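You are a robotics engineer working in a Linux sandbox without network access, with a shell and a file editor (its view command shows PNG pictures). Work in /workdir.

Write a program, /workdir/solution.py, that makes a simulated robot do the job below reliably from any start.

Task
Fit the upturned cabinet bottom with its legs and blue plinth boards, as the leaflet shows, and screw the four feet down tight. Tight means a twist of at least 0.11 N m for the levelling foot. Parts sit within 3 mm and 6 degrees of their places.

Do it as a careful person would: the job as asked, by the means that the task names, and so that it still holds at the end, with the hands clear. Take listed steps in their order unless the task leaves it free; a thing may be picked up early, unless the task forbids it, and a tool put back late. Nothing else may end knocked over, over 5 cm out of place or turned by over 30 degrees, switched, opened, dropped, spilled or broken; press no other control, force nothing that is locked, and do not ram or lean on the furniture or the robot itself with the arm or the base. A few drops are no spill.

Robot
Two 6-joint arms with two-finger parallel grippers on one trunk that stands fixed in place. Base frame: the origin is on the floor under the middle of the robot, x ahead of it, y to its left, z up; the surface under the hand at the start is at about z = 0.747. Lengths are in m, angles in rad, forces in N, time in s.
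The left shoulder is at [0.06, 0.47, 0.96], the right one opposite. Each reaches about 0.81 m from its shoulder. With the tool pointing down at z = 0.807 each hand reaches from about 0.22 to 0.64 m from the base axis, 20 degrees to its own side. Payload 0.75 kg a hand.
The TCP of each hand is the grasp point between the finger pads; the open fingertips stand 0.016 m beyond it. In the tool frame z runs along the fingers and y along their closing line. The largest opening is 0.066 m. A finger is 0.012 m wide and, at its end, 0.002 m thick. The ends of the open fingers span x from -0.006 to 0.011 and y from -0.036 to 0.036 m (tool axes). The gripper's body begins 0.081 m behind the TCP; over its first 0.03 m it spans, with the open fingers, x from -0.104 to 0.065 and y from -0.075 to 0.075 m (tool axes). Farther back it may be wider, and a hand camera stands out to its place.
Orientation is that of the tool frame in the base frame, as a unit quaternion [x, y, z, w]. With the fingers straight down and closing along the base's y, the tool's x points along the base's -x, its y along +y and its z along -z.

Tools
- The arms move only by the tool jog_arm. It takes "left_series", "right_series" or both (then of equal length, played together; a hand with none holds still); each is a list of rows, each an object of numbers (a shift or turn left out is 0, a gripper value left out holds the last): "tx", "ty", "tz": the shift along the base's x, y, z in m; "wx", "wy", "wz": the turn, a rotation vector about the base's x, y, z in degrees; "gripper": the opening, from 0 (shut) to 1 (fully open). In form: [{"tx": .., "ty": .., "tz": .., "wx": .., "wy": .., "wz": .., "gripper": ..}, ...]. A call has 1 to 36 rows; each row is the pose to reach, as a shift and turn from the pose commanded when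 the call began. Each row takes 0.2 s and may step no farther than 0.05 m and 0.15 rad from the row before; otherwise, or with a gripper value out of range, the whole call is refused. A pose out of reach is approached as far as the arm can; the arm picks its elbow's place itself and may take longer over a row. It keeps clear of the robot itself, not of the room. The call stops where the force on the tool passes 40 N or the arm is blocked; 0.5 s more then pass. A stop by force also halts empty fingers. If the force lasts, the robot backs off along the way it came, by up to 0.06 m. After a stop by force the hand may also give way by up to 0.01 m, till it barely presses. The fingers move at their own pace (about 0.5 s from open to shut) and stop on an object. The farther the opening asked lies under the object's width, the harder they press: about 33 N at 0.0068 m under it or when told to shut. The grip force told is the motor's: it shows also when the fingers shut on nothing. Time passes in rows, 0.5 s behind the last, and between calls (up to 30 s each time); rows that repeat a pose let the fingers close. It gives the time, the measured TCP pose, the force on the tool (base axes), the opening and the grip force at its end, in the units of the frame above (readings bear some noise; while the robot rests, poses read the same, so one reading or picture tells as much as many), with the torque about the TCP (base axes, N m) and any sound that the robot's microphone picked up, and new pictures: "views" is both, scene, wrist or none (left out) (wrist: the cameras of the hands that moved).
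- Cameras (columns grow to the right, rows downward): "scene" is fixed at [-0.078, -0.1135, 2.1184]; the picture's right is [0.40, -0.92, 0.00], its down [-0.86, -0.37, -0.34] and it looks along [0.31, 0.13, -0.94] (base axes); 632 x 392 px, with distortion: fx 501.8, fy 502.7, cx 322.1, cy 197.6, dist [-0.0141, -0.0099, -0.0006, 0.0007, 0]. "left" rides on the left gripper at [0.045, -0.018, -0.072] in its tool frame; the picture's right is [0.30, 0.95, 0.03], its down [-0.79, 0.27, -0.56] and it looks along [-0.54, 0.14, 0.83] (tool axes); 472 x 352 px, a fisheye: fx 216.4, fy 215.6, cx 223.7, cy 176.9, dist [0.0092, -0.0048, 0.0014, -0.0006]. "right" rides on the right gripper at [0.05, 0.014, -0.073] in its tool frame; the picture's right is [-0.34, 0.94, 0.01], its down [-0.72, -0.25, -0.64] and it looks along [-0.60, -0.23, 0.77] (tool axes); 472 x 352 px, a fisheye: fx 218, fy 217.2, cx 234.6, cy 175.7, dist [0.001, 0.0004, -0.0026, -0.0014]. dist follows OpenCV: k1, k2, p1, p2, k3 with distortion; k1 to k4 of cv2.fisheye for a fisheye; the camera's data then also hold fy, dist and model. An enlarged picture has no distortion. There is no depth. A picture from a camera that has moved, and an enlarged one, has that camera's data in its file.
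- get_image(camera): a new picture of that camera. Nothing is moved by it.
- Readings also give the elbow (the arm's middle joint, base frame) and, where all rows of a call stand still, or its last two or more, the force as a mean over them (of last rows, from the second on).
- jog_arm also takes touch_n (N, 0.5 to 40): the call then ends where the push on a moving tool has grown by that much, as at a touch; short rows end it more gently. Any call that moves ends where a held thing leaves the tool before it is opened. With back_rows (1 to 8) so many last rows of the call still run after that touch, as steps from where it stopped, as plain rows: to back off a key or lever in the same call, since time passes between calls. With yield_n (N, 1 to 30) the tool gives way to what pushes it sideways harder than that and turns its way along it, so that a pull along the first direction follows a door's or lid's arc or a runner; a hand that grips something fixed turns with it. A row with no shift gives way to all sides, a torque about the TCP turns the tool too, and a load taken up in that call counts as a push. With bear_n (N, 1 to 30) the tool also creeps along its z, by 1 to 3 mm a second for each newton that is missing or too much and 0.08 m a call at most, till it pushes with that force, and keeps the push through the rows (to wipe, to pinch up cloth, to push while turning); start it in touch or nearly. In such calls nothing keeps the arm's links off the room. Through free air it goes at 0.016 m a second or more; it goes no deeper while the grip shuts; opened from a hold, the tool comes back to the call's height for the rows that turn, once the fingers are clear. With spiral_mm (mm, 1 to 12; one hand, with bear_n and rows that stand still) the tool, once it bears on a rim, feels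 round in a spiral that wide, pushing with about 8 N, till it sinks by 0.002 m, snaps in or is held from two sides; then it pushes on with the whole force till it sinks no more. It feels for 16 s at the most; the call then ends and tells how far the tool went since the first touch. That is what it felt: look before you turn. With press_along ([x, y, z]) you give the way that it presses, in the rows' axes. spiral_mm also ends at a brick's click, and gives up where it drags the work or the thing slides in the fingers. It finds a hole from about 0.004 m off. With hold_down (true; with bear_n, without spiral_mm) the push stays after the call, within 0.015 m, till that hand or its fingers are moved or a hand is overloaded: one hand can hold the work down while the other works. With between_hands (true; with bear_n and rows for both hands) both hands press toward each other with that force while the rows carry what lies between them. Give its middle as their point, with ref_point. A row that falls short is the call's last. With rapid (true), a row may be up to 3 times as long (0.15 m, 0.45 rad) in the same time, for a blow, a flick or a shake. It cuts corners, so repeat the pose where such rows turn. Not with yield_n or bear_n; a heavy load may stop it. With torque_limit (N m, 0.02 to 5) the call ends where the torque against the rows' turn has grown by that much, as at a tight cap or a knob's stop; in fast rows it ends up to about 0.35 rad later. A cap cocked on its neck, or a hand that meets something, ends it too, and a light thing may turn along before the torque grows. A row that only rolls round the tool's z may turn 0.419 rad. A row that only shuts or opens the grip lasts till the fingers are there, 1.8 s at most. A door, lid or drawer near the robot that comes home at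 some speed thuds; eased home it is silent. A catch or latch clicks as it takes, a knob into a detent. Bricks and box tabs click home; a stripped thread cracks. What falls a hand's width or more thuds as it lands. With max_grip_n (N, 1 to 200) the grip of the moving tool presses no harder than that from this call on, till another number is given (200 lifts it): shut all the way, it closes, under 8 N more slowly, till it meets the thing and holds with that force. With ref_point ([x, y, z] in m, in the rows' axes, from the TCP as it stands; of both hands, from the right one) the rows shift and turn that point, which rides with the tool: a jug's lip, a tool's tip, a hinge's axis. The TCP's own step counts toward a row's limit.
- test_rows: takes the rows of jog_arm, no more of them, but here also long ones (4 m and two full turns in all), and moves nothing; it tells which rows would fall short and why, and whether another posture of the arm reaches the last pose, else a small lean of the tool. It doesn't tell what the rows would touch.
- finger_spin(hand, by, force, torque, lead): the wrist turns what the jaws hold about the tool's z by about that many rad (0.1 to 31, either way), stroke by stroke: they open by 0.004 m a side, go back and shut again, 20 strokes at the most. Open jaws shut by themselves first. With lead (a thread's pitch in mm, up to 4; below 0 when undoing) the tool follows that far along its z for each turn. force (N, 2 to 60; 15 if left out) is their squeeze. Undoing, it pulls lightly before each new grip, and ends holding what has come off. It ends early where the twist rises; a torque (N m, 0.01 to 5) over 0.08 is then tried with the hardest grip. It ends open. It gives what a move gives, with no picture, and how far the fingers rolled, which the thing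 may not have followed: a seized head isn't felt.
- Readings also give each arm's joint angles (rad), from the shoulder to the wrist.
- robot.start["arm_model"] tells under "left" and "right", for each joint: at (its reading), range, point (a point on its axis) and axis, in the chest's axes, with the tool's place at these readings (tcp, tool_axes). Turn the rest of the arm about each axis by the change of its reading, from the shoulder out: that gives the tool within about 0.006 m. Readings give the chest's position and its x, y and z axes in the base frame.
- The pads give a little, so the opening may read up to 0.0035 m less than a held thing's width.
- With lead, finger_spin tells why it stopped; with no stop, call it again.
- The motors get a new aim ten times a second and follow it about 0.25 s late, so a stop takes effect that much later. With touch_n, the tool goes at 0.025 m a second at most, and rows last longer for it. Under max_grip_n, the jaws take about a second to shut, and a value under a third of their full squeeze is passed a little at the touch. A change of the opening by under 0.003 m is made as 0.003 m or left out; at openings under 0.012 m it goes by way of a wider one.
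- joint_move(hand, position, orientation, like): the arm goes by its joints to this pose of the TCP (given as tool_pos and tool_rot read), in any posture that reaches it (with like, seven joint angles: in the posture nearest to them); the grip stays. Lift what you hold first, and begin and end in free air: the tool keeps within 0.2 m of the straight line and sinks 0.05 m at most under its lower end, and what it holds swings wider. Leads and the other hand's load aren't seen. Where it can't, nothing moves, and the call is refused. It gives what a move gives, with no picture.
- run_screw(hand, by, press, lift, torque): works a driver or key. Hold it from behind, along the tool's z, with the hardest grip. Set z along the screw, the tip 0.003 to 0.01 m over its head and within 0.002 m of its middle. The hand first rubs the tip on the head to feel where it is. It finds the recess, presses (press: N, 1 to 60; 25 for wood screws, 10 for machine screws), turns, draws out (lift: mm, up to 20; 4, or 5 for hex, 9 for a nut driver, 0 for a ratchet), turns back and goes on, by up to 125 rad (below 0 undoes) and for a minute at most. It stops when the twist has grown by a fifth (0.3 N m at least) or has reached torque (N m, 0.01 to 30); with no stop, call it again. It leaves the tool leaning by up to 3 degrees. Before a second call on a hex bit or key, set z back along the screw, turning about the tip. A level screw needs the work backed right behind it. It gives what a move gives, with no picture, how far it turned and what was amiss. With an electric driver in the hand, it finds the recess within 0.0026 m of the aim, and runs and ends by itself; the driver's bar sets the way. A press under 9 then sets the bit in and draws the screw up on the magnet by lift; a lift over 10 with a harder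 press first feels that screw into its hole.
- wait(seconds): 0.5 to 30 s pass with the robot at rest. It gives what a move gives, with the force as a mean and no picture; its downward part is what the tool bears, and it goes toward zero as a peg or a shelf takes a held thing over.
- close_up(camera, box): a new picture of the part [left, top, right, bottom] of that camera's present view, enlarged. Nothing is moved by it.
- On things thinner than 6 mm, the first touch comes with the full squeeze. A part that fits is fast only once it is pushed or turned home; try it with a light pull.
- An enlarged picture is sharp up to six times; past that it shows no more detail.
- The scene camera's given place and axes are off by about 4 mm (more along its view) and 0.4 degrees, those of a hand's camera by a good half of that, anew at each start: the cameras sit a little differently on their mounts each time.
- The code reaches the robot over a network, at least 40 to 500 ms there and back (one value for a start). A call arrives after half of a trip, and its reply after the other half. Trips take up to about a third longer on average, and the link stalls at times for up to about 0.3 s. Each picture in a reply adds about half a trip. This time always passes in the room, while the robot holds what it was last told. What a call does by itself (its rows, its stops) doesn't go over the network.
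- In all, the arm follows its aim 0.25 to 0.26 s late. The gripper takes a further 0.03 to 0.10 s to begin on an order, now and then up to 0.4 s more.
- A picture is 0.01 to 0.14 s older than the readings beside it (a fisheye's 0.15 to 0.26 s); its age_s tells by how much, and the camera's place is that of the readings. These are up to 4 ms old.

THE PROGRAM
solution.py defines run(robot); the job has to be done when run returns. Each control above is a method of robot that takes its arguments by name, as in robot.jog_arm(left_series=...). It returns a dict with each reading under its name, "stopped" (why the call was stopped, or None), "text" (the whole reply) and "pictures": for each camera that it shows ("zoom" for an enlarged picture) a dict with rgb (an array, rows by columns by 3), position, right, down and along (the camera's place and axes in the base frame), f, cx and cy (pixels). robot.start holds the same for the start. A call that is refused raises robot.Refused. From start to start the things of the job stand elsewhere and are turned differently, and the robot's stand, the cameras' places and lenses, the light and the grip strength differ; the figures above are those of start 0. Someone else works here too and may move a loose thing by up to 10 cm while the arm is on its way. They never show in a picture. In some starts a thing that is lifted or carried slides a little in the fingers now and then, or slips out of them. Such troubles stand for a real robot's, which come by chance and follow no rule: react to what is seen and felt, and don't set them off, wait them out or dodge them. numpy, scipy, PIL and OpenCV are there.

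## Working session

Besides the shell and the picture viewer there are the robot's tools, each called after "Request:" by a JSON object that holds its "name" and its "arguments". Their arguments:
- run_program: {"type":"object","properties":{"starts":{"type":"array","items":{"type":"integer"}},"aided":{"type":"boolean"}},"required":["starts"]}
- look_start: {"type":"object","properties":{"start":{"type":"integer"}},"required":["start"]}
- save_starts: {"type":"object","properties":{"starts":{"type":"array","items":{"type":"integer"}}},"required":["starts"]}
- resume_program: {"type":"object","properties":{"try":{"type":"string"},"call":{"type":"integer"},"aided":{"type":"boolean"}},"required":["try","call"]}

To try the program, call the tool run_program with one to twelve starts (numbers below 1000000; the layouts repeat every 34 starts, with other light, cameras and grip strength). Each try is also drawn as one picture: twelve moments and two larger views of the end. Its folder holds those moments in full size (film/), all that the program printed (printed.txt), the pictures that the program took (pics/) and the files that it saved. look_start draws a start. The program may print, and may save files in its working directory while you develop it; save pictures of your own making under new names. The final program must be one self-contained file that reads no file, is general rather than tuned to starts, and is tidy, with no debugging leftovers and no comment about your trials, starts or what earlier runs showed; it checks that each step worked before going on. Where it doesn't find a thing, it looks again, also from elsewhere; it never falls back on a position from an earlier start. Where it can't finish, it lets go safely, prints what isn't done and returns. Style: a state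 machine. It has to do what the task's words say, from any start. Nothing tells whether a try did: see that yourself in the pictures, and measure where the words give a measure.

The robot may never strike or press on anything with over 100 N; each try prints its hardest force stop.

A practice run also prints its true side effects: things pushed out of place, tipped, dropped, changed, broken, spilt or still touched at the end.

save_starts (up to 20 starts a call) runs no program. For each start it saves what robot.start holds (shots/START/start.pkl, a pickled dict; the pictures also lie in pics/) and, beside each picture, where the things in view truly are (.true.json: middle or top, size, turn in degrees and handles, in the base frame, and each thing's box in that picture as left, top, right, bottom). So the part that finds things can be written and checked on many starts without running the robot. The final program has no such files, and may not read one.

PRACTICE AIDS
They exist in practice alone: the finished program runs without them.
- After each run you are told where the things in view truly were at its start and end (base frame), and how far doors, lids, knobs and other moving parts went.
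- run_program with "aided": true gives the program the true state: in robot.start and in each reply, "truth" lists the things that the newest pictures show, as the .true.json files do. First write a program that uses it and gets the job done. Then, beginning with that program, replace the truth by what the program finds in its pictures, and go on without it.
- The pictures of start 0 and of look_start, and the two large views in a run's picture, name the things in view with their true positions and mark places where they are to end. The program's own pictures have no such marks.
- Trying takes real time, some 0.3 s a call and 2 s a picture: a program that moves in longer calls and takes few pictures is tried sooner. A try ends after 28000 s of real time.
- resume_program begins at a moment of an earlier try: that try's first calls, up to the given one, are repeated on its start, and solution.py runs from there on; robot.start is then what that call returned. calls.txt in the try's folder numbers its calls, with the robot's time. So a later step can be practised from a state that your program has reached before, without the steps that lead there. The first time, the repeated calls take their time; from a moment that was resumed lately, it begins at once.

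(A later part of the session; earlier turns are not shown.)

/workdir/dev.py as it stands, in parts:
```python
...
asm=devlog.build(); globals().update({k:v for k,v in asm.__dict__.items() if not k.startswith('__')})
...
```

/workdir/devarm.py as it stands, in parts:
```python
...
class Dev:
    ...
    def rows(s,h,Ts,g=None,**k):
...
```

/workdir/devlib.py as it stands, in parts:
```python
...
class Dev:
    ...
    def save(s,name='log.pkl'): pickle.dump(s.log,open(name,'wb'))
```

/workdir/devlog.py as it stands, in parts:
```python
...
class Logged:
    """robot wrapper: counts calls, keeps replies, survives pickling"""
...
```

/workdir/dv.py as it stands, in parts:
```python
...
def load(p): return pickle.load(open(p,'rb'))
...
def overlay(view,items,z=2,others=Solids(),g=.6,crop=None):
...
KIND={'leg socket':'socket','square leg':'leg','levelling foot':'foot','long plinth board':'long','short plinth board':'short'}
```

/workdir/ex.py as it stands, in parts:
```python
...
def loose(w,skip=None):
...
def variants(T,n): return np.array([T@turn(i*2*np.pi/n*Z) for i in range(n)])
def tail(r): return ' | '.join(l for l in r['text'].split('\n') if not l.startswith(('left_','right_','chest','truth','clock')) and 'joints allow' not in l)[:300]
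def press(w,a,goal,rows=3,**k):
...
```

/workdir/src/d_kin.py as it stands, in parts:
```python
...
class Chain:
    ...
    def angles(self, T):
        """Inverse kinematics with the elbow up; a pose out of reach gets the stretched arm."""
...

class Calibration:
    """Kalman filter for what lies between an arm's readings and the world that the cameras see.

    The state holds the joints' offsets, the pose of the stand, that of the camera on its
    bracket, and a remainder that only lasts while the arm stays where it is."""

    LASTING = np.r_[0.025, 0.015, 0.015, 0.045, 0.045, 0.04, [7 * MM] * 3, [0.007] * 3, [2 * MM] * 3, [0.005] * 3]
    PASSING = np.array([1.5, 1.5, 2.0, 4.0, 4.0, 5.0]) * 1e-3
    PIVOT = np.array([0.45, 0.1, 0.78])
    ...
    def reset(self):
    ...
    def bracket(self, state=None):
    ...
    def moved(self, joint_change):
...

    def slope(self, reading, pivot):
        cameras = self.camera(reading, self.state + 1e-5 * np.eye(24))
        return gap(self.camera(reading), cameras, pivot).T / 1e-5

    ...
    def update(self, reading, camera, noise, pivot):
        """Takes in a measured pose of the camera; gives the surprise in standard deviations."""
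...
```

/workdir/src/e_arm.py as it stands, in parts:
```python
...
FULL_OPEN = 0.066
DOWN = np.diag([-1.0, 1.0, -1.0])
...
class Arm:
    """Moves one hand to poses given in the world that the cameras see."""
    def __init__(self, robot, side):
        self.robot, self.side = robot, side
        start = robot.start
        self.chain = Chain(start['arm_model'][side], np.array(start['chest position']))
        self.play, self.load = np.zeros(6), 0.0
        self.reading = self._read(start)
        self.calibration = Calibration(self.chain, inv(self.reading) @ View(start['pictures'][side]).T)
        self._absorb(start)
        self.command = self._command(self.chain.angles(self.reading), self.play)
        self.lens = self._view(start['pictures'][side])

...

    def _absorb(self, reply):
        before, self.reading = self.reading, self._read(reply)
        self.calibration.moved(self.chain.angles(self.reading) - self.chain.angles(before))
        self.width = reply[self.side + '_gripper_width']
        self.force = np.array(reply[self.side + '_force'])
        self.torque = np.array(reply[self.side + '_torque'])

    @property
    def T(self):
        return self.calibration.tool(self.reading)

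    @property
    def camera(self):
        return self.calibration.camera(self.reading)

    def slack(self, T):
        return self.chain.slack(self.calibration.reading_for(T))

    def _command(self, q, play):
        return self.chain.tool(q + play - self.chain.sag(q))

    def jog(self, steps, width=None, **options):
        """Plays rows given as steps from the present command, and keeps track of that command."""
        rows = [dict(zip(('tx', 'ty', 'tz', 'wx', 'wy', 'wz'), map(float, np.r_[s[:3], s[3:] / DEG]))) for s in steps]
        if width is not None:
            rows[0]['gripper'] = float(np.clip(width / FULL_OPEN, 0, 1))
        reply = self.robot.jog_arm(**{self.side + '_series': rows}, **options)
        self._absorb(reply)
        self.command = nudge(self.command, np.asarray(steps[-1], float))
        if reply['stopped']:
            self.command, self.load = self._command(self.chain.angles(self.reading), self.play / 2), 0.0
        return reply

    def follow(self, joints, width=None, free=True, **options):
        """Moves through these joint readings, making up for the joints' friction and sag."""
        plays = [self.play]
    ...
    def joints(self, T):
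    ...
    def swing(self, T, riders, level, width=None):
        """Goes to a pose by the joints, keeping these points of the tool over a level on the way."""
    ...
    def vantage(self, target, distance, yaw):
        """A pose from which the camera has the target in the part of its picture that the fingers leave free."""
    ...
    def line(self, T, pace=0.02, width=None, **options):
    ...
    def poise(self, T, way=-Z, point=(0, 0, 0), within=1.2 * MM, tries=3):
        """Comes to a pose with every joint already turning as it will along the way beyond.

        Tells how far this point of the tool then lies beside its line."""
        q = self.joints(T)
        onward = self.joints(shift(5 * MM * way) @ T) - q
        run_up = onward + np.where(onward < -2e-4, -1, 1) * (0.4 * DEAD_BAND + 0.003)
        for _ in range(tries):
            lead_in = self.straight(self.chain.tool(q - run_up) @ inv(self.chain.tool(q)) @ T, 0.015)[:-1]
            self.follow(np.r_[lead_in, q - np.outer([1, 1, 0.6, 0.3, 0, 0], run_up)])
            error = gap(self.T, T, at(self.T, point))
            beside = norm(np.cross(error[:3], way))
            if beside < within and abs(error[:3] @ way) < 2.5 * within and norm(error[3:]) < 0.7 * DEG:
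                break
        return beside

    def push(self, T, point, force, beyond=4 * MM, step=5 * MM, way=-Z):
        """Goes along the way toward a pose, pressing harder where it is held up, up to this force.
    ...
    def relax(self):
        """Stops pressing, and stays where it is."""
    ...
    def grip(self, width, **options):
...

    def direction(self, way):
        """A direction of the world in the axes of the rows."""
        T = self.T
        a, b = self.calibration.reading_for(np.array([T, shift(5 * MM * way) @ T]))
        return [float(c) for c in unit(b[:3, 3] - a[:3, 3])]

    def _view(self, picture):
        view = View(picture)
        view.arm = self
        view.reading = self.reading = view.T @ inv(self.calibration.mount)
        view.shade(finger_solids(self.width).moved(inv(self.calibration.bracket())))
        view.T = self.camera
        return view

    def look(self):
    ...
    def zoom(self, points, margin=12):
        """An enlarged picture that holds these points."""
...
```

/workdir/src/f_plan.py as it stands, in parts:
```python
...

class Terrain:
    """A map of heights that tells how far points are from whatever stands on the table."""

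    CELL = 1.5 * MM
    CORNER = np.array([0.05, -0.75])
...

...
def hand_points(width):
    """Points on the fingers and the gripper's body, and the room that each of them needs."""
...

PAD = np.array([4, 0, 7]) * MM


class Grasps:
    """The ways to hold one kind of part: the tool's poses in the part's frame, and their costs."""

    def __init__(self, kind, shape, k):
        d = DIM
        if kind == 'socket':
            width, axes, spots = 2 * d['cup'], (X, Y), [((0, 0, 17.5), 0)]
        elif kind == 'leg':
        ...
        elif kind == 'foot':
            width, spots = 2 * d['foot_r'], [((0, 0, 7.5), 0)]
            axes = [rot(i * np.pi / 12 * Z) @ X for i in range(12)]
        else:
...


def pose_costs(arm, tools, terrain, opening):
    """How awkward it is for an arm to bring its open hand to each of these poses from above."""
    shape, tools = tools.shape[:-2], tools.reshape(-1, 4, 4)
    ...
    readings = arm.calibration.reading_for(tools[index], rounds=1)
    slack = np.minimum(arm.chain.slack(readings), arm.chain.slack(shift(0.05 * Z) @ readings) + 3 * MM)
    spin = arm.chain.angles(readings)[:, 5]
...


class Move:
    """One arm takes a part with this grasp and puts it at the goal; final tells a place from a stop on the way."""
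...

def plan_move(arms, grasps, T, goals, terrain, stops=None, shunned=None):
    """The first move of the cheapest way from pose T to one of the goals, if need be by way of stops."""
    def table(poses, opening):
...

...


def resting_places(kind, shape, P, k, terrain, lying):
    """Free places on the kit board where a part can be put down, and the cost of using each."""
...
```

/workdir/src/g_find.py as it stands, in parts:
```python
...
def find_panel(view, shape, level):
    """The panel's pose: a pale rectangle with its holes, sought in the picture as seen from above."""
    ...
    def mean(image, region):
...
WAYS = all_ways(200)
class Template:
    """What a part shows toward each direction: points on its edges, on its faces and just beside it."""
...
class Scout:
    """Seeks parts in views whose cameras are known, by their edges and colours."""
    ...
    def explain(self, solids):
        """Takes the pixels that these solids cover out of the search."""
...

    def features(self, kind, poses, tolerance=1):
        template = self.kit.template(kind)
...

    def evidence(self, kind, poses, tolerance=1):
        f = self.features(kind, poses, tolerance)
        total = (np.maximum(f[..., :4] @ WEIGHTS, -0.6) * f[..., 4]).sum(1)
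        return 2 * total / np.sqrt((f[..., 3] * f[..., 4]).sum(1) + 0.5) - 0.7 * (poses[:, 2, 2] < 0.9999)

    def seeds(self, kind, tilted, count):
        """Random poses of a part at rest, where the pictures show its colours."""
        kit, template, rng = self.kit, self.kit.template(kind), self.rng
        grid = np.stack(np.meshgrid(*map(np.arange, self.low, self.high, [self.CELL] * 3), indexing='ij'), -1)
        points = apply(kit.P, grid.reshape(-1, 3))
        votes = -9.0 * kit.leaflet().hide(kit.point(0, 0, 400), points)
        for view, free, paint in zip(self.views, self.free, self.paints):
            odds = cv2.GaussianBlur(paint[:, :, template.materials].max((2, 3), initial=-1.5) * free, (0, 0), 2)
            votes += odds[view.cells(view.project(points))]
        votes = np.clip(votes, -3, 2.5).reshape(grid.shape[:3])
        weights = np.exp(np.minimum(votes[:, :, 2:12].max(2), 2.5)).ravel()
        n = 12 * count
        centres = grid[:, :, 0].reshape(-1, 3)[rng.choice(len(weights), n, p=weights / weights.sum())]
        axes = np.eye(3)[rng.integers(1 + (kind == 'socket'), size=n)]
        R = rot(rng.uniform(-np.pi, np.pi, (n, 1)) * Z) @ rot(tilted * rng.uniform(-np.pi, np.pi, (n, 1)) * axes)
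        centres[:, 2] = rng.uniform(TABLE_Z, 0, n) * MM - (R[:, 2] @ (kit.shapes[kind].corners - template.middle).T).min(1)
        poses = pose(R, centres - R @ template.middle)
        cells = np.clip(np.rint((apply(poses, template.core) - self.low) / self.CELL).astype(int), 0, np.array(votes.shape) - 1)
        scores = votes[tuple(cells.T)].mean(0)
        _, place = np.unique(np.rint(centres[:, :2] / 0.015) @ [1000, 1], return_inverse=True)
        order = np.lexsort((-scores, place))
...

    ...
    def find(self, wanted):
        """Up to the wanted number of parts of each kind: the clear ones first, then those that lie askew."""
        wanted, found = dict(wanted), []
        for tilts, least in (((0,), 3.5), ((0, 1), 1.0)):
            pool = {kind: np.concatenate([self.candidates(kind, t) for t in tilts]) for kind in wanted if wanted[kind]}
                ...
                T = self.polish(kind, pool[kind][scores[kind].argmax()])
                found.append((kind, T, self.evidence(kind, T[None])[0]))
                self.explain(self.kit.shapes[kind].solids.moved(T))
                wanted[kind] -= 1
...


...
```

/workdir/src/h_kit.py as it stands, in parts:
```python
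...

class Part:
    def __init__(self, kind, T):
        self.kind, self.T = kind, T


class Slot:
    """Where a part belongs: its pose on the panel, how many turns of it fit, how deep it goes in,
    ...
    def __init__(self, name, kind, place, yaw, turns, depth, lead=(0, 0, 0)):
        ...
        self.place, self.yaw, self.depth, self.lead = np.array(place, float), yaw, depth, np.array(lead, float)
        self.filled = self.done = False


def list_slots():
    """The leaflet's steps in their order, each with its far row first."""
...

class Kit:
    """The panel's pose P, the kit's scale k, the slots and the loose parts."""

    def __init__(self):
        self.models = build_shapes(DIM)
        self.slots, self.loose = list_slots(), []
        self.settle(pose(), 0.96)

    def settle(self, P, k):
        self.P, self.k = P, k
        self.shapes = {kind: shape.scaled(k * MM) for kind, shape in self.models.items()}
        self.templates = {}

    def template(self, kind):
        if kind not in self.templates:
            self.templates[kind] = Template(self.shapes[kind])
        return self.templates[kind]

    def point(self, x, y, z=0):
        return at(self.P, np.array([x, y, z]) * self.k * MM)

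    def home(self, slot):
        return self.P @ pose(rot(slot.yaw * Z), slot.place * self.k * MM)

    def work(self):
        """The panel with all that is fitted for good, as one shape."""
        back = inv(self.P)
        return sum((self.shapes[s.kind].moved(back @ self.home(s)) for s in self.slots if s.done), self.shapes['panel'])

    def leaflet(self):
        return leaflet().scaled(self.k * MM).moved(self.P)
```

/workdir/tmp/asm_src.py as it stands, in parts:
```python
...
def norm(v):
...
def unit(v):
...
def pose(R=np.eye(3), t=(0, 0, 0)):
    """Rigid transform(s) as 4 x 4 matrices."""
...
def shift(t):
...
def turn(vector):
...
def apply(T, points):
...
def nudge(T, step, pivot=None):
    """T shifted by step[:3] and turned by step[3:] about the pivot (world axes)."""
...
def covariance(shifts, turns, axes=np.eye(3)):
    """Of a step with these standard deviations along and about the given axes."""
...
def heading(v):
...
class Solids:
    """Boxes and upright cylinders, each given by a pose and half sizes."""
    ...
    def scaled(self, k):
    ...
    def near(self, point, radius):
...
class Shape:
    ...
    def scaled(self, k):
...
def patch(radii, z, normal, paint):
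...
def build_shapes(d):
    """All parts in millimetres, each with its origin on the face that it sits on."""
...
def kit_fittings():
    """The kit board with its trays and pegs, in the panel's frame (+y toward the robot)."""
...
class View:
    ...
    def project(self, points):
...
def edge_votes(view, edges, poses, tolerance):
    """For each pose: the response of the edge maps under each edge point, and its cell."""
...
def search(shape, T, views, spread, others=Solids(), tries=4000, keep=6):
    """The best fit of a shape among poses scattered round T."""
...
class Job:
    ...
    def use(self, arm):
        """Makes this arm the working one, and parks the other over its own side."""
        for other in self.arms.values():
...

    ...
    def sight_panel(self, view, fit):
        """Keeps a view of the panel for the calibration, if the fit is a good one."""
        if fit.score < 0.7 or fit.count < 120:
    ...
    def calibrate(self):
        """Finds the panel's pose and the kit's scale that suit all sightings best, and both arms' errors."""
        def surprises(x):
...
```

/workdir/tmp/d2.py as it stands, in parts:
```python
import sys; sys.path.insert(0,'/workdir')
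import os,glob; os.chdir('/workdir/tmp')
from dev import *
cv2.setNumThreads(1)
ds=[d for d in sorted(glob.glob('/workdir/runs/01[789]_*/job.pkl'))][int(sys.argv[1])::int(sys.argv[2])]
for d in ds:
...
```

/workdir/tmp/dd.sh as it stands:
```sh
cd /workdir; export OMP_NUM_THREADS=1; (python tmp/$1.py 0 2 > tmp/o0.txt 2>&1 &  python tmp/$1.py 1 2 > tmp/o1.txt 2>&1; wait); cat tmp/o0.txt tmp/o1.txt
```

```bash
cd /workdir; python - <<'E'
p='src/g_find.py'; s=open(p).read()
a=s.index("    def features(self"); b=s.index("    def seeds(")
s=s[:a]+'''    def evidence(self, kind, poses, tolerance=1):
        """How well the views bear out a part at each pose; tolerance is in pixels."""
        template = self.kit.template(kind)
        total, seen = np.zeros((2, len(poses)))
        for view, free, paint in zip(self.views, self.free, self.paints):
            uv = view.project(at(poses, template.middle))
            index = np.flatnonzero((abs(uv - view.size / 2) < view.size / 2 + 20).all(1))
            T = poses[index]
            sight = at(inv(T), view.eye) - template.middle
            way, weight = (sight @ WAYS.T).argmax(1), np.minimum(0.4 / norm(sight), 1) ** 2
            edges, faces, beside = (rows[way, ::tolerance] for rows in (template.edges, template.faces, template.beside))
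            votes, cells = edge_votes(view, edges, T, tolerance)
            lines = ((votes - 0.36 - 0.05 * tolerance) * free[cells]).mean(1)
            seen[index] += weight * free[cells].mean(1)
            cells = view.cells(view.project(apply(T, faces[..., :3])))
            up = (faces[..., 3:6] * T[:, None, 2, :3]).sum(2) > 0.45
            colours = (paint[cells + (faces[..., 6].astype(int), up.astype(int))] * free[cells]).mean(1)
            cells = view.cells(view.project(apply(T, beside)))
            spill = (paint[cells][:, :, template.materials].max((2, 3), initial=0) * free[cells]).mean(1)
            total[index] += weight * np.maximum(5 * lines + 0.6 * colours - 0.8 * spill, -0.6)
        sunk = self.kit.depth_in_ground(apply(poses, self.kit.shapes[kind].corners)).max(1)
        return (2 * total / np.sqrt(seen + 0.5) - 0.6 * (poses[:, 2, 2] < 0.9999)
                - np.maximum(sunk - 3 * MM * tolerance, 0) / (5 * MM) - self.kit.letdowns_near(kind, poses))

'''+s[b:]
s=s[:s.index("\n\nWEIGHTS")]
s=s.replace("""                found.append((kind, T, self.evidence(kind, T[None])[0]))
""","""                found.append(Part(kind, T, self.evidence(kind, T[None])[0]))
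""").replace("((0, 1), 1.0))","((0, 1), 2.2))")
open(p,'w').write(s)

p='src/f_plan.py'; s=open(p).read()
s=s.replace('''PAD = np.array([4, 0, 7]) * MM


''','')
s=s.replace('''        d = DIM
        if kind == 'socket':''','''        d, pad = DIM, np.array([1, 0, 12] if kind == 'foot' else [4, 0, 7]) * MM
        if kind == 'socket':''').replace("R @ PAD","R @ pad").replace("[((0, 0, 7.5), 0)]","[((0, 0, 5.5), 0)]")
s=s.replace('''def pose_costs(arm, tools, terrain, opening):
    """How awkward it is for an arm to bring its open hand to each of these poses from above."""''','''def pose_costs(arm, tools, terrain, opening, rise=0.05):
    """How awkward it is for an arm to bring its open hand to each of these poses from so far above."""''').replace("shift(0.05 * Z) @ readings","shift(rise * Z) @ readings")
a=s.index("def plan_move("); b=s.index("def resting_places")
s=s[:a]+'''def cost_table(arms, grasps, poses, terrain, opening, rise=0.05):
    """A row of costs for each pose of a part, with a column for each arm and grasp."""
    tools = poses[:, None] @ grasps.poses
    return np.hstack([pose_costs(arm, tools, terrain, opening, rise) + grasps.costs / 2 for arm in arms])


def plan_move(arms, grasps, start, goals, ends, stops=(), between=None, tolls=None):
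    """The first move of the cheapest way to one of the goals, if need be by way of stops.

    start, ends and between are the cost tables of the part's present pose, the goals and the stops."""
    poses, onward = goals, 1.5 * ends
    if len(stops):
        remaining = np.full(len(between), np.inf)
        for _ in range(3):
            by_grasp = np.minimum(onward.min(0), (between + remaining[:, None]).min(0))
            remaining = (between + by_grasp).min(1) + tolls
        poses, onward = np.r_[goals, stops], np.r_[onward, between + remaining[:, None]]
    i, j = np.unravel_index((onward + start).argmin(), onward.shape)
    count = len(grasps.poses)
    return Move(onward[i, j] + start[j], arms[j // count], grasps.poses[j % count], poses[i], i < len(goals))


def longest_stroke(arm, axis, T, terrain, opening):
    """The longest clockwise sweep that the hand at pose T can make about an upright axis, as its poses."""
    tools = nudge(T, np.outer(np.arange(72) * -STROKE_STEP, np.r_[0, 0, 0, Z]), axis)
    good = np.isfinite(pose_costs(arm, tools, terrain, opening, 0.02)) & (arm.slack(tools) > 5 * MM)
    q = arm.joints(tools)
    linked = good & np.roll(good, 1) & (abs(q - np.roll(q, 1, 0)).max(1) < 0.3)
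    lengths = [np.r_[np.roll(linked, -1 - i), False].argmin() for i in range(72)]
    return np.roll(tools, -np.argmax(lengths), 0)[:max(lengths) + 1]


'''+s[b:]
s=s.replace("class Terrain:","STROKE_STEP = 5 * DEG\n\n\nclass Terrain:")
open(p,'w').write(s)

p='src/e_arm.py'; s=open(p).read()
a=s.index("    def direction("); b=s.index("    def _view(")
s=s[:a]+'''    @property
    def carried(self):
        """The pose of the part in the hand; held is that pose as the camera sees it."""
        return self.camera @ self.held

    def tool_for(self, T):
        return T @ inv(self.held) @ inv(self.calibration.bracket())

'''+s[b:]
s=s.replace("self.play, self.load = np.zeros(6), 0.0\n        self.reading","self.play, self.load, self.held = np.zeros(6), 0.0, None\n        self.reading")
s=s.replace("""        self._absorb(reply)
        self.command = nudge(self.command, np.asarray(steps[-1], float))
        if reply['stopped']:
            self.command, self.load = self._command(self.chain.angles(self.reading), self.play / 2), 0.0
        return reply
""","""        self._absorb(reply)
        self.command = nudge(self.command, np.asarray(steps[-1], float))
        if reply['stopped']:
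            self.other._absorb(reply)
            for arm in (self, self.other):
                arm.command, arm.load = arm._command(arm.chain.angles(arm.reading), arm.play / 2), 0.0
        return reply
""").replace("self.robot, self.side = robot, side","self.robot, self.side, self.other = robot, side, None")
s=s.replace("""            self.follow(np.r_[lead_in, q - np.outer([1, 1, 0.6, 0.3, 0, 0], run_up)])
""","""            if self.follow(np.r_[lead_in, q - np.outer([1, 1, 0.6, 0.3, 0, 0], run_up)])['stopped']:
                return np.inf
""")
s=s.replace("        self.width = reply[self.side","        self.clock, self.width = reply['clock'], reply[self.side")
open(p,'w').write(s)

p='src/h_kit.py'; s=open(p).read()
s=s.replace('''class Part:
    def __init__(self, kind, T):
        self.kind, self.T = kind, T
''','''class Part:
    """A loose part: its pose, and the evidence on which it was found."""

    def __init__(self, kind, T, evidence):
        self.kind, self.T, self.evidence = kind, T, evidence
''')
s=s[:s.index("class Kit:")]+'''class Kit:
    """The panel's pose P, the kit's scale k, the slots and the loose parts.

    Letdowns note where a part was not found or could not be taken, and with which pose of the hand."""

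    def __init__(self):
        self.models = build_shapes(DIM)
        self.slots, self.loose, self.letdowns = list_slots(), [], []
        self.settle(pose(), 0.96)

    def settle(self, P, k):
        self.P, self.k = P, k
        self.shapes = {kind: shape.scaled(k * MM) for kind, shape in self.models.items()}
        self.leaflet = leaflet().scaled(k * MM).moved(P)
        self.fittings = kit_fittings().scaled(k * MM).moved(P) + self.leaflet
        self._templates, self._grasps = {}, {}

    def template(self, kind):
        if kind not in self._templates:
            self._templates[kind] = Template(self.shapes[kind])
        return self._templates[kind]

    def grasps(self, kind):
        if kind not in self._grasps:
            self._grasps[kind] = Grasps(kind, self.shapes[kind], self.k)
        return self._grasps[kind]

    def point(self, x, y, z=0):
        return at(self.P, np.array([x, y, z]) * self.k * MM)

    def middle(self, part):
        return at(part.T, self.shapes[part.kind].middle)

    def homes(self, slot):
        """The poses in which a part is right in this slot."""
        yaws = slot.yaw + np.arange(slot.turns) * 2 * np.pi / slot.turns
        return self.P @ pose(rot(np.outer(yaws, Z)), slot.place * self.k * MM)

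    def misfit(self, slot, T):
        """The step from the nearest right pose in a slot to this one."""
        homes = self.homes(slot)
        steps = gap(homes, T, at(homes, self.shapes[slot.kind].middle))
        return steps[norm(steps[:, 3:]).argmin()]

    def work(self):
        """The panel with all that is fitted, as one shape."""
        fitted = [self.shapes[s.kind].moved(inv(self.P) @ self.homes(s)[0]) for s in self.slots if s.done]
        return sum(fitted, self.shapes['panel'])

    def loose_solids(self, but=None):
        return sum((self.shapes[p.kind].solids.moved(p.T) for p in self.loose if p is not but), Solids())

    def solids(self, but=None):
        return self.fittings + self.work().solids.moved(self.P) + self.loose_solids(but)

    def terrain(self, but=None):
        return Terrain(self.solids(but), self.point(0, 0, TABLE_Z)[2])

    def depth_in_ground(self, points):
        x, y, z = np.moveaxis(apply(inv(self.P), points), -1, 0) / (self.k * MM)
        return (np.where((abs(x) < 375) & (abs(y - 25) < 160), MAT_Z, TABLE_Z) - z) * MM

    def missing(self):
        """How many parts of each kind are needed but not found."""
        counts = {kind: 0 for kind in Scout.WORTH}
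        for slot in self.slots:
            counts[slot.kind] += not slot.done
        for part in self.loose:
            counts[part.kind] -= 1
        return counts

    def letdowns_near(self, kind, poses):
        middles = at(poses, self.shapes[kind].middle)
        return sum(1.0 * (norm(middles - spot) < 0.02) for which, spot, _ in self.letdowns if which == kind)

    def shunning(self, tools):
        """Added costs for poses of the hand that are like one that has failed."""
        steps = [gap(tool, tools) for _, _, tool in self.letdowns]
        return sum(3.0 * ((norm(s[:, :3]) < 0.015) & (norm(s[:, 3:]) < 0.4)) for s in steps) + np.zeros(len(tools))
'''
s=s.replace("self.filled = self.done = False","self.done = False")
open(p,'w').write(s)
p='src/g_find.py'; s=open(p).read(); s=s.replace("kit.leaflet()","kit.leaflet"); open(p,'w').write(s)
E
cat > src/i_job.py <<'E'


# ---------------------------------------------------------------- the job

# Arm, point looked at (mm on the panel), distance, and turn of the view against the panel.
STATIONS = (('left', 60, 110, 0.28, -45), ('left', 240, 80, 0.38, 10), ('left', 340, 30, 0.36, -85),
            ('right', -20, 60, 0.32, 0), ('right', -220, 60, 0.36, 0), ('right', -320, -10, 0.34, 80))
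SAFE_HEIGHT = 0.115
HOVER = 0.04
GOOD_FIT = 0.55
THREAD_PITCH = 3 * MM
TIME_LIMIT = 4500


class Job:
    """The state machine: each state is a method that returns the next one."""

    def __init__(self, robot):
        self.arms = {side: Arm(robot, side) for side in ('left', 'right')}
        self.arms['left'].other, self.arms['right'].other = self.arms['right'], self.arms['left']
        self.kit = Kit()
        self.arm = self.arms['left']
        self.level = 0.9
        self.sightings, self.surveys = [], 0
        self.slot = self.part = self.move = self.spot = None
        self.rng = np.random.default_rng(1)

    # ---- moving

    def use(self, arm):
        """Makes this arm the working one, and parks the other over its own side."""
        other = self.arm = arm.other
        park = pose(rot(0.5 * np.sign(other.chain.shoulder[1]) * Z) @ DOWN,
                    other.chain.shoulder * [1, 1.2, 1] + [0.2, 0, 0.16])
        if norm(gap(other.T, park)[:3]) > 0.05:
            self.travel(park)
        self.arm = arm

    def travel(self, T, width=None):
        """Goes to a pose over all that stands on the table; tells whether it got there."""
        arm, riders = self.arm, hand_points(FULL_OPEN)[0]
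        if arm.held is not None:
            riders = np.r_[riders, apply(inv(arm.T) @ arm.carried, self.shape.corners)]
        return not arm.swing(T, riders, self.level, width)['stopped']

    def withdraw(self, distance=HOVER):
        return not self.arm.line(shift(-distance * way_in(self.arm.T)) @ self.arm.T, 0.008)['stopped']

    def hover(self, goal, height, lead=(0, 0, 0), tries=3):
        """Holds the carried part over a goal, with its leading point right above its place."""
        arm = self.arm
        return arm.poise(arm.tool_for(shift(height * Z) @ goal), point=at(inv(arm.T) @ arm.carried, lead), tries=tries)

    def press(self, goal, force, step, lead=(0, 0, 0)):
        arm = self.arm
        return arm.push(arm.tool_for(goal), at(inv(arm.T) @ arm.carried, lead), force, step=step)

    @property
    def shape(self):
        return self.kit.shapes[self.part.kind]

    @property
    def grasps(self):
        return self.kit.grasps(self.part.kind)

    @property
    def holding(self):
        return -5 * MM < self.arm.width - self.grasps.width < 2.5 * MM

    # ---- seeing

    def sight_panel(self, view, fit):
        """Keeps a view of the panel for the calibration, if the fit is a good one."""
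        if fit.score < 0.7 or fit.count < 120:
            return False
        T = fit.T if fit.T[1, 0] > 0 else fit.T @ turn(np.pi * Z)
        self.sightings.append((view, inv(T) @ view.T, self.kit.k, fit.noise()))
        self.calibrate(T if len(self.sightings) == 1 else self.kit.P)
        return True

    def calibrate(self, guess):
        """Finds the panel's pose and the kit's scale that suit all sightings best, and both arms' errors."""
        def surprises(x):
            P, found, last = pose(rot(x[3] * Z), x[:3]), [[(x[4] - 0.96) / 0.04]], {}
            for arm in self.arms.values():
                arm.calibration.reset()
            for view, camera, k, noise in self.sightings:
                calibration, q = view.arm.calibration, view.arm.chain.angles(view.reading)
                calibration.moved(q - last.get(view.arm, q))
                last[view.arm] = q
                measured = P @ pose(camera[:3, :3], camera[:3, 3] * x[4] / k)
                found.append(calibration.update(view.reading, measured, noise, P[:3, 3]))
                view.T = calibration.camera(view.reading)
            return np.concatenate(found)
        x = np.r_[guess[:3, 3], heading(guess[:3, 0]), self.kit.k]
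        for _ in range(2):
            now = surprises(x)
            slope = np.array([surprises(x + step) - now for step in 1e-4 * np.eye(5)]).T / 1e-4
            x = x - np.linalg.lstsq(slope, now, rcond=None)[0]
        surprises(x)
        self.kit.settle(pose(rot(x[3] * Z), x[:3]), x[4])
        self.level = x[2] + SAFE_HEIGHT

    def fix(self, views, others):
        """Corrects the working arm's calibration by where its camera sees the work."""
        arm, P, work = self.arm, self.kit.P, self.kit.work()
        pivot = at(P, work.middle)
        doubt = 2 * arm.calibration.doubt(arm.reading, pivot) + covariance(0.5 * MM, 0.002)
        fit = search(work, P, views, doubt, others, tries=3000, keep=3)
        if fit.score < 0.5 and fit.count > 150:
            wide = search(work, P, views, doubt + SLIDE, others, tries=30000)
            if wide.score > max(fit.score + 0.08, 0.5):
                fit = wide
                for each in self.arms.values():
                    each.calibration.loosen()
        if fit.score < 0.45 or fit.count < 80:
            return False
        arm.calibration.update(arm.reading, P @ inv(fit.T) @ arm.camera, fit.noise(), pivot)
        for view in views:
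            view.T = arm.camera
        return True

    def locate(self, views, spread):
        """The fit of the present part where it lies."""
        part, others = self.part, self.kit.solids(self.part).near(self.part.T[:3, 3], 0.15)
        starts = [part.T] + [part.T @ turn(np.pi / 2 * Z)] * (part.kind == 'socket')
        return max((search(self.shape, T, views, spread, others) for T in starts), key=lambda fit: fit.score)

    def check_hand(self, goal):
        """Sees how the part sits in the hand, and the hand over the work; tells whether the part is seen."""
        arm = self.arm
        whole = arm.look()
        close = arm.zoom(np.r_[apply(goal, self.shape.corners), apply(arm.carried, self.shape.corners)], 40)
        spread = covariance([4 * MM, 1.5 * MM, 5 * MM], [0.025, 0.07, 0.03], arm.T[:3, :3])
        fit = search(self.shape, arm.carried, [close], spread, tries=6000)
        if fit.score < GOOD_FIT:
            fit = max(fit, search(self.shape, arm.carried, [close], 8 * spread, tries=40000), key=lambda f: f.score)
        if fit.score > 0.45:
            arm.held = inv(arm.camera) @ fit.T
        self.fix([whole, close], self.shape.solids.moved(arm.carried) + self.kit.loose_solids(self.part))
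        return fit.score > 0.45

    def scan(self, views, spot=None, radius=0.0):
        """Adds the missing parts that these views show."""
        kit = self.kit
        scout = Scout(kit, views, spot, radius)
        fitted = [kit.shapes[s.kind].solids.moved(kit.homes(s)[0]) for s in kit.slots if s.done]
        scout.explain(sum(fitted, kit.loose_solids()))
        kit.loose += scout.find(kit.missing())

    def let_down(self):
        self.kit.letdowns.append((self.part.kind, self.kit.middle(self.part), self.part.T @ self.move.grasp))

    def lose(self, spot):
        """Gives up what was known of the present part, and looks for it round a spot."""
        self.kit.loose.remove(self.part)
        self.arm.held, self.spot = None, spot
        return self.inspect

    # ---- planning

    def slot_costs(self, costs):
        """A foot's place counts only where the hand can go on to turn it."""
        return costs if self.slot.kind != 'foot' else np.mean([np.roll(costs, i, 0) for i in range(7)], 0)

    def stops(self, part, terrain):
        kit = self.kit
        return resting_places(part.kind, kit.shapes[part.kind], kit.P, kit.k, terrain, part.T[2, 2] < 0.5)

    def plan(self, part, with_stops):
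        kit, arms = self.kit, list(self.arms.values())
        grasps, terrain, goals = kit.grasps(part.kind), kit.terrain(part), kit.homes(self.slot)
        start = cost_table(arms, grasps, part.T[None], terrain, grasps.opening)[0]
        start += np.tile(kit.shunning(part.T @ grasps.poses), 2) + max(0, 4 - part.evidence)
        rise = self.slot.rise * MM
        ends = self.slot_costs(cost_table(arms, grasps, goals, terrain, grasps.width + 9 * MM, rise))
        if not with_stops:
            return plan_move(arms, grasps, start, goals, ends)
        stops, tolls = self.stops(part, terrain)
        between = cost_table(arms, grasps, stops, terrain, grasps.opening)
        return plan_move(arms, grasps, start, goals, ends, stops, between, tolls)

    # ---- states

    def seek_panel(self):
        for side, x, y in (('left', 0.45, 0.1), ('left', 0.58, 0.1), ('left', 0.45, 0.3), ('right', 0.45, -0.1)):
            self.use(self.arms[side])
            self.travel(self.arm.vantage(np.array([x, y, 0.775]), 0.38, 0), FULL_OPEN)
            view = self.arm.look()
            if self.sight_panel(view, find_panel(view, self.kit.shapes['panel'], 0.775)):
                return self.survey
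        return self.finish

    def survey(self):
        """Looks over the whole kit; the first time it also calibrates, later it looks from other places."""
        kit, first = self.kit, self.surveys == 0
        views = [s[0] for s in self.sightings if first]
        for side, *station in STATIONS:
            x, y, distance, yaw = station + (not first) * self.rng.normal(size=4) * [50, 60, 0.02, 30]
            self.use(self.arms[side])
            arm = self.arm
            self.travel(arm.vantage(kit.point(x, y), distance, heading(kit.P[:3, 0]) + (yaw - 90) * DEG), FULL_OPEN)
            view = arm.look()
            views.append(view)
            panel, doubt = kit.shapes['panel'], 2 * arm.calibration.doubt(arm.reading, kit.P[:3, 3])
            if not first:
                self.fix([view], kit.loose_solids())
            elif not self.sight_panel(view, search(panel, kit.P, [view], doubt, tries=30000)):
                self.sight_panel(view, find_panel(view, panel, kit.P[2, 3]))
        self.surveys += 1
        kit.loose = []
        self.scan(views)
        return self.choose

    def inspect(self):
        """Looks round one spot from three sides."""
        self.use(min(self.arms.values(), key=lambda arm: norm(arm.chain.shoulder - self.spot) - 0.05 * (arm is self.arm)))
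        arm, views = self.arm, []
        outward = heading(self.spot - arm.chain.shoulder) + self.rng.uniform(-0.3, 0.3)
        for yaw, distance in ((-1.2, 0.24), (0, 0.28), (1.2, 0.24)):
            target = np.r_[self.spot[:2], self.kit.P[2, 3]] - 0.03 * rot((outward + yaw) * Z) @ X
            self.travel(arm.vantage(target, distance, outward + yaw), FULL_OPEN)
            views.append(arm.look())
            self.fix(views[-1:], self.kit.loose_solids())
        self.scan(views, self.spot, 0.16)
        return self.choose

    def choose(self):
        kit = self.kit
        self.slot = next((slot for slot in kit.slots if not slot.done), None)
        if self.slot is None or self.arm.clock > TIME_LIMIT:
            return self.finish
        parts = [part for part in kit.loose if part.kind == self.slot.kind]
        moves = [self.plan(part, False) for part in parts]
        if all(move.cost > 5 for move in moves):
            moves = [self.plan(part, True) for part in parts]
        if not any(np.isfinite(move.cost) for move in moves):
            return self.survey if self.surveys < 6 else self.finish
        self.move, self.part = min(zip(moves, parts), key=lambda pair: pair[0].cost)
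        return self.approach

    def approach(self):
        """Brings the open hand over the part, and looks until the part stays where the hand expects it."""
        self.use(self.move.arm)
        arm, part, planned = self.arm, self.part, self.part.T
        way = way_in(part.T @ self.move.grasp)
        self.travel(shift(-1.3 * HOVER * way) @ part.T @ self.move.grasp, self.grasps.opening)
        tilt = 0.04 if part.T[2, 2] > 0.999 else 0.12
        for attempt in range(5):
            fit = self.locate([arm.zoom(apply(part.T, self.shape.corners), 45)], covariance(6 * MM, [tilt, tilt, 0.08]))
            if fit.score < GOOD_FIT:
                break
            if part.kind == 'foot':
                fit.T = fit.T @ turn((part.T[:3, 2] @ gap(fit.T, part.T)[3:]) * Z)
            step, change = gap(part.T, fit.T, self.kit.middle(part)), gap(planned, fit.T, self.kit.middle(part))
            part.T, part.evidence = fit.T, max(part.evidence, 4)
            if norm(change[:3]) > 0.015 or norm(change[3:]) > 0.2:
                return self.choose
            if attempt and norm(step[:3]) < 2.5 * MM:
                return self.grasp
            arm.poise(shift(-0.8 * HOVER * way) @ part.T @ self.move.grasp, way, within=1.5 * MM)
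        self.let_down()
        return self.lose(self.kit.middle(part))

    def grasp(self):
        arm, T = self.arm, self.part.T @ self.move.grasp
        reply = arm.line(T, 0.008, free=False)
        if not reply['stopped'] and gap(arm.T, T)[:3] @ way_in(T) < 6 * MM:
            arm.grip(0)
            if self.holding:
                arm.held = inv(arm.camera) @ self.part.T
                return self.carry
            arm.grip(self.grasps.opening)
        self.withdraw()
        self.let_down()
        return self.choose

    def carry(self):
        arm, move = self.arm, self.move
        height = 0.02 + move.final * self.slot.depth * self.kit.k * MM
        if self.withdraw():
            self.travel(arm.tool_for(shift(height * Z) @ move.goal))
        if not self.holding:
            return self.lose(arm.T[:3, 3])
        self.check_hand(move.goal)
        return self.insert if move.final else self.set_down

    def set_down(self):
        self.hover(self.move.goal, 6 * MM, tries=2)
        self.press(self.move.goal, 2.5, 3 * MM)
        self.arm.relax()
        return self.release

    def insert(self):
        arm, slot, goal = self.arm, self.slot, self.move.goal
        depth, lead = slot.depth * self.kit.k * MM, slot.lead * self.kit.k * MM
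        self.hover(goal, depth + 9 * MM, lead, tries=1)
        for attempt in range(7):
            self.check_hand(goal)
            aim = shift((attempt > 1) * 1.2 * MM * rot(2.4 * attempt * Z) @ X) @ goal
            self.hover(aim, depth + 4.5 * MM, lead)
            if not self.holding:
                return self.lose(arm.T[:3, 3])
            if slot.kind == 'foot':
                return self.start_thread
            short = self.press(aim, 8 + attempt, 4 * MM, lead)
            if short < depth - 3 * MM:
                short = self.press(aim, 22, 7 * MM, lead)
            arm.relax()
            if short < 3 * MM:
                return self.release
            arm.line(shift((depth + 8 * MM - short) * Z) @ arm.T, 0.005)
        return self.finish

    def start_thread(self):
        return self.finish

    def release(self):
        arm = self.arm
        self.part.T, arm.held = arm.carried, None
        arm.grip(self.grasps.width + 9 * MM)
        self.withdraw()
        return self.verify if self.move.final else self.choose

    def verify(self):
        arm, kit, part = self.arm, self.kit, self.part
        views = [arm.look(), arm.zoom(apply(part.T, self.shape.corners), 60)]
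        self.fix(views, kit.loose_solids())
        fit = self.locate(views, covariance(2 * MM, 0.03))
        if fit.score < 0.45:
            return self.lose(kit.middle(part))
        part.T, misfit = fit.T, kit.misfit(self.slot, fit.T)
        if norm(misfit[:3]) < 2.5 * MM and norm(misfit[3:]) < 4 * DEG:
            self.slot.done = True
            kit.loose.remove(part)
        return self.choose

    def finish(self):
        self.use(self.arm.other)
        self.use(self.arm.other)
        undone = [slot.name for slot in self.kit.slots if not slot.done]
        print('Not done: ' + ', '.join(undone) if undone else 'All parts are fitted and the feet are tight.')


def run(robot):
    state = Job(robot).seek_panel
    while state:
        state = state()
E
python - <<'E'
p='/workdir/src/d_kin.py'; s=open(p).read()
s=s.replace("class Calibration:","SLIDE = covariance([15 * MM, 15 * MM, MM], [0.004, 0.004, 0.05])\n\n\nclass Calibration:")
s=s.replace('''    def slope(self''','''    def loosen(self):
        """Allows for the kit having slid on the table."""
        self.spread[6:12, 6:12] += SLIDE

    def slope(self''')
open(p,'w').write(s)
p='/workdir/src/f_plan.py'; s=open(p).read()
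s=s.replace("class Grasps:",'''def way_in(T):
    """The steepest way down that lies in the plane of the finger pads."""
    return unit(T[2, 1] * T[:3, 1] - Z)


class Grasps:''')
open(p,'w').write(s)
p='/workdir/src/h_kit.py'; s=open(p).read()
s=s.replace("        self.done = False","        self.rise = 85 if kind in ('long', 'short') else depth + 25\n        self.done = False")
open(p,'w').write(s)
E
cat >> dev.py <<'E'
# ---- tracing
LOG=[]
def say(*a):
    LOG.append(' '.join(str(x) for x in a)); open('trace.txt','a').write(LOG[-1]+'\n')
def f1(v): return '['+' '.join('%.1f'%x for x in v)+']'
class G: j=None; R=None; k=0; snaps=True
_search=asm.search
def search_(shape,T,views,spread,others=Solids(),**k):
    f=_search(shape,T,views,spread,others,**k); j=G.j
    if j is None: return f
    name=next((n for n,s in j.kit.shapes.items() if s is shape),'work'); piv=at(T,shape.middle) if name!='work' else j.arm.T[:3,3]
    say('     see',name,'%.2f'%f.score,f.count,f1(gap(T,f.T,piv)*U),'#%d'%G.R.n); G.k+=1
    if G.snaps and name!='panel': Image.fromarray(overlay(views[-1],[(shape,f.T,(0,255,0) if name=='work' else (255,0,0))],z=2,others=others)).save('s%03d_%d_%s.jpg'%(G.R.n,G.k,name),quality=80)
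    return f
asm.search=search_
def wrap_(cls,name,show):
    f=getattr(cls,name)
    def g(self,*a,**k):
        r=f(self,*a,**k)
        if G.j is not None: show(self,r,*a,**k)
        return r
    g.__name__=name; setattr(cls,name,g)
def extra(r): return ' | '.join(l for l in r['text'].split('\n') if not l.startswith(('left_','right_','chest','truth','clock')) and 'joints allow' not in l)[:250]
def _jog(a,r,*x,**k):
    if r['stopped'] or extra(r): say('     !! #%d'%G.R.n,r['stopped'],'|',extra(r))
wrap_(Arm,'jog',_jog)
wrap_(Arm,'grip',lambda a,r,w,**k:say('    grip %.1f -> %.1f'%(w*1e3,a.width*1e3),'F',f1(a.force),f1(gap(G.j.part.T@G.j.move.grasp,a.T)*U) if w==0 and a.held is None else ''))
wrap_(Job,'hover',lambda j,r,goal,h,lead=(0,0,0),**k:say('    hover %.1f'%(h*1e3),f1(gap(goal,j.arm.carried,at(goal,lead))*U),'F',f1(j.arm.force),'#%d'%G.R.n))
wrap_(Job,'press',lambda j,r,goal,force,step,lead=(0,0,0):say('    press %.0f'%force,f1(gap(goal,j.arm.carried,at(goal,lead))*U),'F',f1(j.arm.force),'load %.0f #%d'%(j.arm.load,G.R.n)))
def _find(s,r,w):
    tr=[t for t in (G.R.truth or []) if t['name'] in KIND]; o=[]
    for p in r:
        c=s.kit.middle(p); o.append('%s %.1f (%d,%d,%d) t%.0f'%(p.kind,p.evidence,*(c*1e3),np.arccos(min(1,p.T[2,2]))/DEG))
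    say('    found',{k:v for k,v in w.items() if v},'; '.join(o))
wrap_(Scout,'find',_find)
def drive(robot,ck=None,until=None,patch=None):
    t0=time.time()
    if ck:
        devlog.Logged.real=robot; R,j,name=pickle.load(open('/workdir/runs/'+ck,'rb')); state=getattr(j,name)
    else:
        R=devlog.Logged(robot); j=Job(R); state=j.seek_panel
    G.j,G.R=j,R; counts={}
    if patch: state=patch(j) or state
    try:
        while state:
            name=state.__name__; counts[name]=counts.get(name,0)+1
            if name in('choose','start_thread','inspect'): pickle.dump((R,j,name),open('ck%d.pkl'%R.n,'wb'))
            info=''
            if name=='approach':
                m=j.move; lean=lambda T:np.arccos(min(1,-(T@m.grasp)[2,2]))/DEG
                info='%s %s cost %.1f final %s lean %.0f/%.0f at %s'%(j.slot.name,m.arm.side,m.cost,m.final,lean(j.part.T),lean(m.goal),f1(j.kit.middle(j.part)*1e3))
            say('%s #%d t=%.0f real=%.0f'%(name.upper(),R.n,j.arm.clock,time.time()-t0),info)
            if until and until(j,name): break
            state=state()
            if name=='verify': say('    misfit',f1(j.kit.misfit(j.slot,j.part.T)*U),j.slot.done)
    except Exception: traceback.print_exc(file=sys.stdout)
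    print(sum(s.done for s in j.kit.slots),'done',counts,'real %.0f'%(time.time()-t0))
    R.save(); return j
E
cat > solution.py <<'E'
import sys; sys.path.insert(0,'/workdir')
from dev import *
def run(robot): drive(robot,until=lambda j,n:n=='start_thread' or j.arm.clock>1100)
E
cat > tmp/pl2.py <<'E'
import sys; sys.path.insert(0,'/workdir')
import os,glob; os.chdir('/workdir/tmp')
from dev import *
cv2.setNumThreads(1)
for d in sorted(glob.glob('/workdir/runs/01[789]_*/job.pkl'))[int(sys.argv[1])::int(sys.argv[2])]:
    j=load(d)
    if not j.sightings: continue
    kit=Kit(); kit.settle(j.kit.P,j.kit.k); j.kit=kit; j.surveys=9; j.arm=j.arms['left']; j.arm.clock=0
    c=d.replace('job','loose')
    if os.path.exists(c): kit.loose=load(c)
    else: j.scan(j.views); pickle.dump(kit.loose,open(c,'wb'))
    t0=time.time(); line=''
    for s in kit.slots:
        st=j.choose()
        if st.__name__=='approach':
            m=j.move; lean=lambda T:np.arccos(min(1,-(T@m.grasp)[2,2]))/DEG
            line+=' %s%s%.1f%s'%(s.kind[:2],m.arm.side[0].upper(),m.cost,'' if m.final else '*'); kit.loose.remove(j.part)
        else: line+=' %s-NONE(%d)'%(s.kind,sum(p.kind==s.kind for p in kit.loose))
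        s.done=True
    print(d[23:25],'%.0fs'%(time.time()-t0),line,flush=True)
E
bash tmp/dd.sh pl2
```

```text
0/ 9s  soL0.0 soR0.7 soL0.0 soL0.6 leL1.5 leR0.7 leR3.6* leg-NONE(0) loL1.1 loL0.0 shR3.0* shR0.1 foL0.0 foR1.7 foL2.9 foR0.6
2/ 22s  soL0.2 soR0.2 soL0.1 soL0.8 leL4.8 leR0.5 leR3.3 leg-NONE(1) loL8.0* loL2.2 shR3.0* shR0.1 foR4.0* foR0.7 foR4.1* foR1.8
13 22s  soL0.2 soR0.8 soL0.0 soL1.4 leL2.5 leR1.1 leR3.6* leR0.6 loL8.5 loL0.0 shR3.0* short-NONE(1) foR4.9* foR3.2 foR5.0* foR1.2
21 11s  soL0.0 soL0.0 soL0.0 soL0.6 leL0.0 leL0.8 leL2.7 leR1.5 loL0.2 loL0.0 shR3.0* shR3.6 foL0.9 foL2.0 foL2.8 foR3.3*
24 14s  soL0.0 soL0.0 soL0.0 soL0.0 leL0.0 leL0.0 leL0.1 leL2.6 loL0.2 long-NONE(0) shL2.7 shR3.1* foL0.1 foL2.6 foR3.2* foot-NONE(1)
31 10s  soL0.0 soL0.0 soL0.0 soL0.0 leL0.0 leL0.0 leL0.0 leg-NONE(1) loL0.3 long-NONE(0) shR3.0* shR2.9 foL1.0 foL2.1 foL2.9 foR4.2
51 19s  soL0.0 soL0.0 soL0.0 soL0.1 leL0.0 leL0.1 leL0.7 leL5.8 loL0.2 loL0.0 shR3.0* shR3.1* foL2.2 foR3.3* foL4.6 foot-NONE(1)
64 28s  soL0.0 soL1.6 soL0.0 soL0.2 leL0.7 leL2.6 leR5.1* leg-NONE(1) loL3.0 loL0.9 shR3.0* shR5.4 foR4.1* foot-NONE(3) foL5.0 foR4.6*
1/ 27s  soL3.6 soL4.3 soL0.6 soL1.0 leL3.9 leR3.9 leR3.6* leR3.9 loL16.7* loL5.1 shR5.7* shR7.5* foot-NONE(4) foot-NONE(4) foL1.6 foR4.9
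14 22s  soL0.0 soR0.7 soL0.0 soL0.2 leL1.1 leR1.1 leR4.7 leg-NONE(1) loL1.1 loL0.0 shR3.0* shR0.2 foR4.6* foR1.9 foR4.6* foR0.2
22 25s  soL0.1 soL0.9 soL0.0 soL0.1 leL0.8 leL1.4 leR5.2* leg-NONE(1) loL13.3* loL0.1 shR3.0* shR4.0* foL2.5 foR6.3* foR3.2* foR5.8*
29 23s  soL0.4 soR0.0 soL0.1 soR3.3 leR2.9 leR0.0 leR1.5 leR0.0 loL9.1* loL0.2 shR3.0* shR0.0 foR5.8* foR0.1 foR4.2* foR0.1
49 25s  soL0.2 soR0.0 soL0.0 soR0.0 leR3.7 leR0.0 leR1.5 leg-NONE(1) loL5.5 loL2.7 shR3.0* shR0.0 foR3.6* foR0.1 foR3.6* foR0.2
54 26s  soL0.7 soR0.5 soL0.1 soL7.9* leR4.1* leR0.6 leR2.6 leR0.0 loL5.0 loL0.8 shR3.1* shR0.0 foR6.1* foR1.4 foR4.3* foR0.2
```

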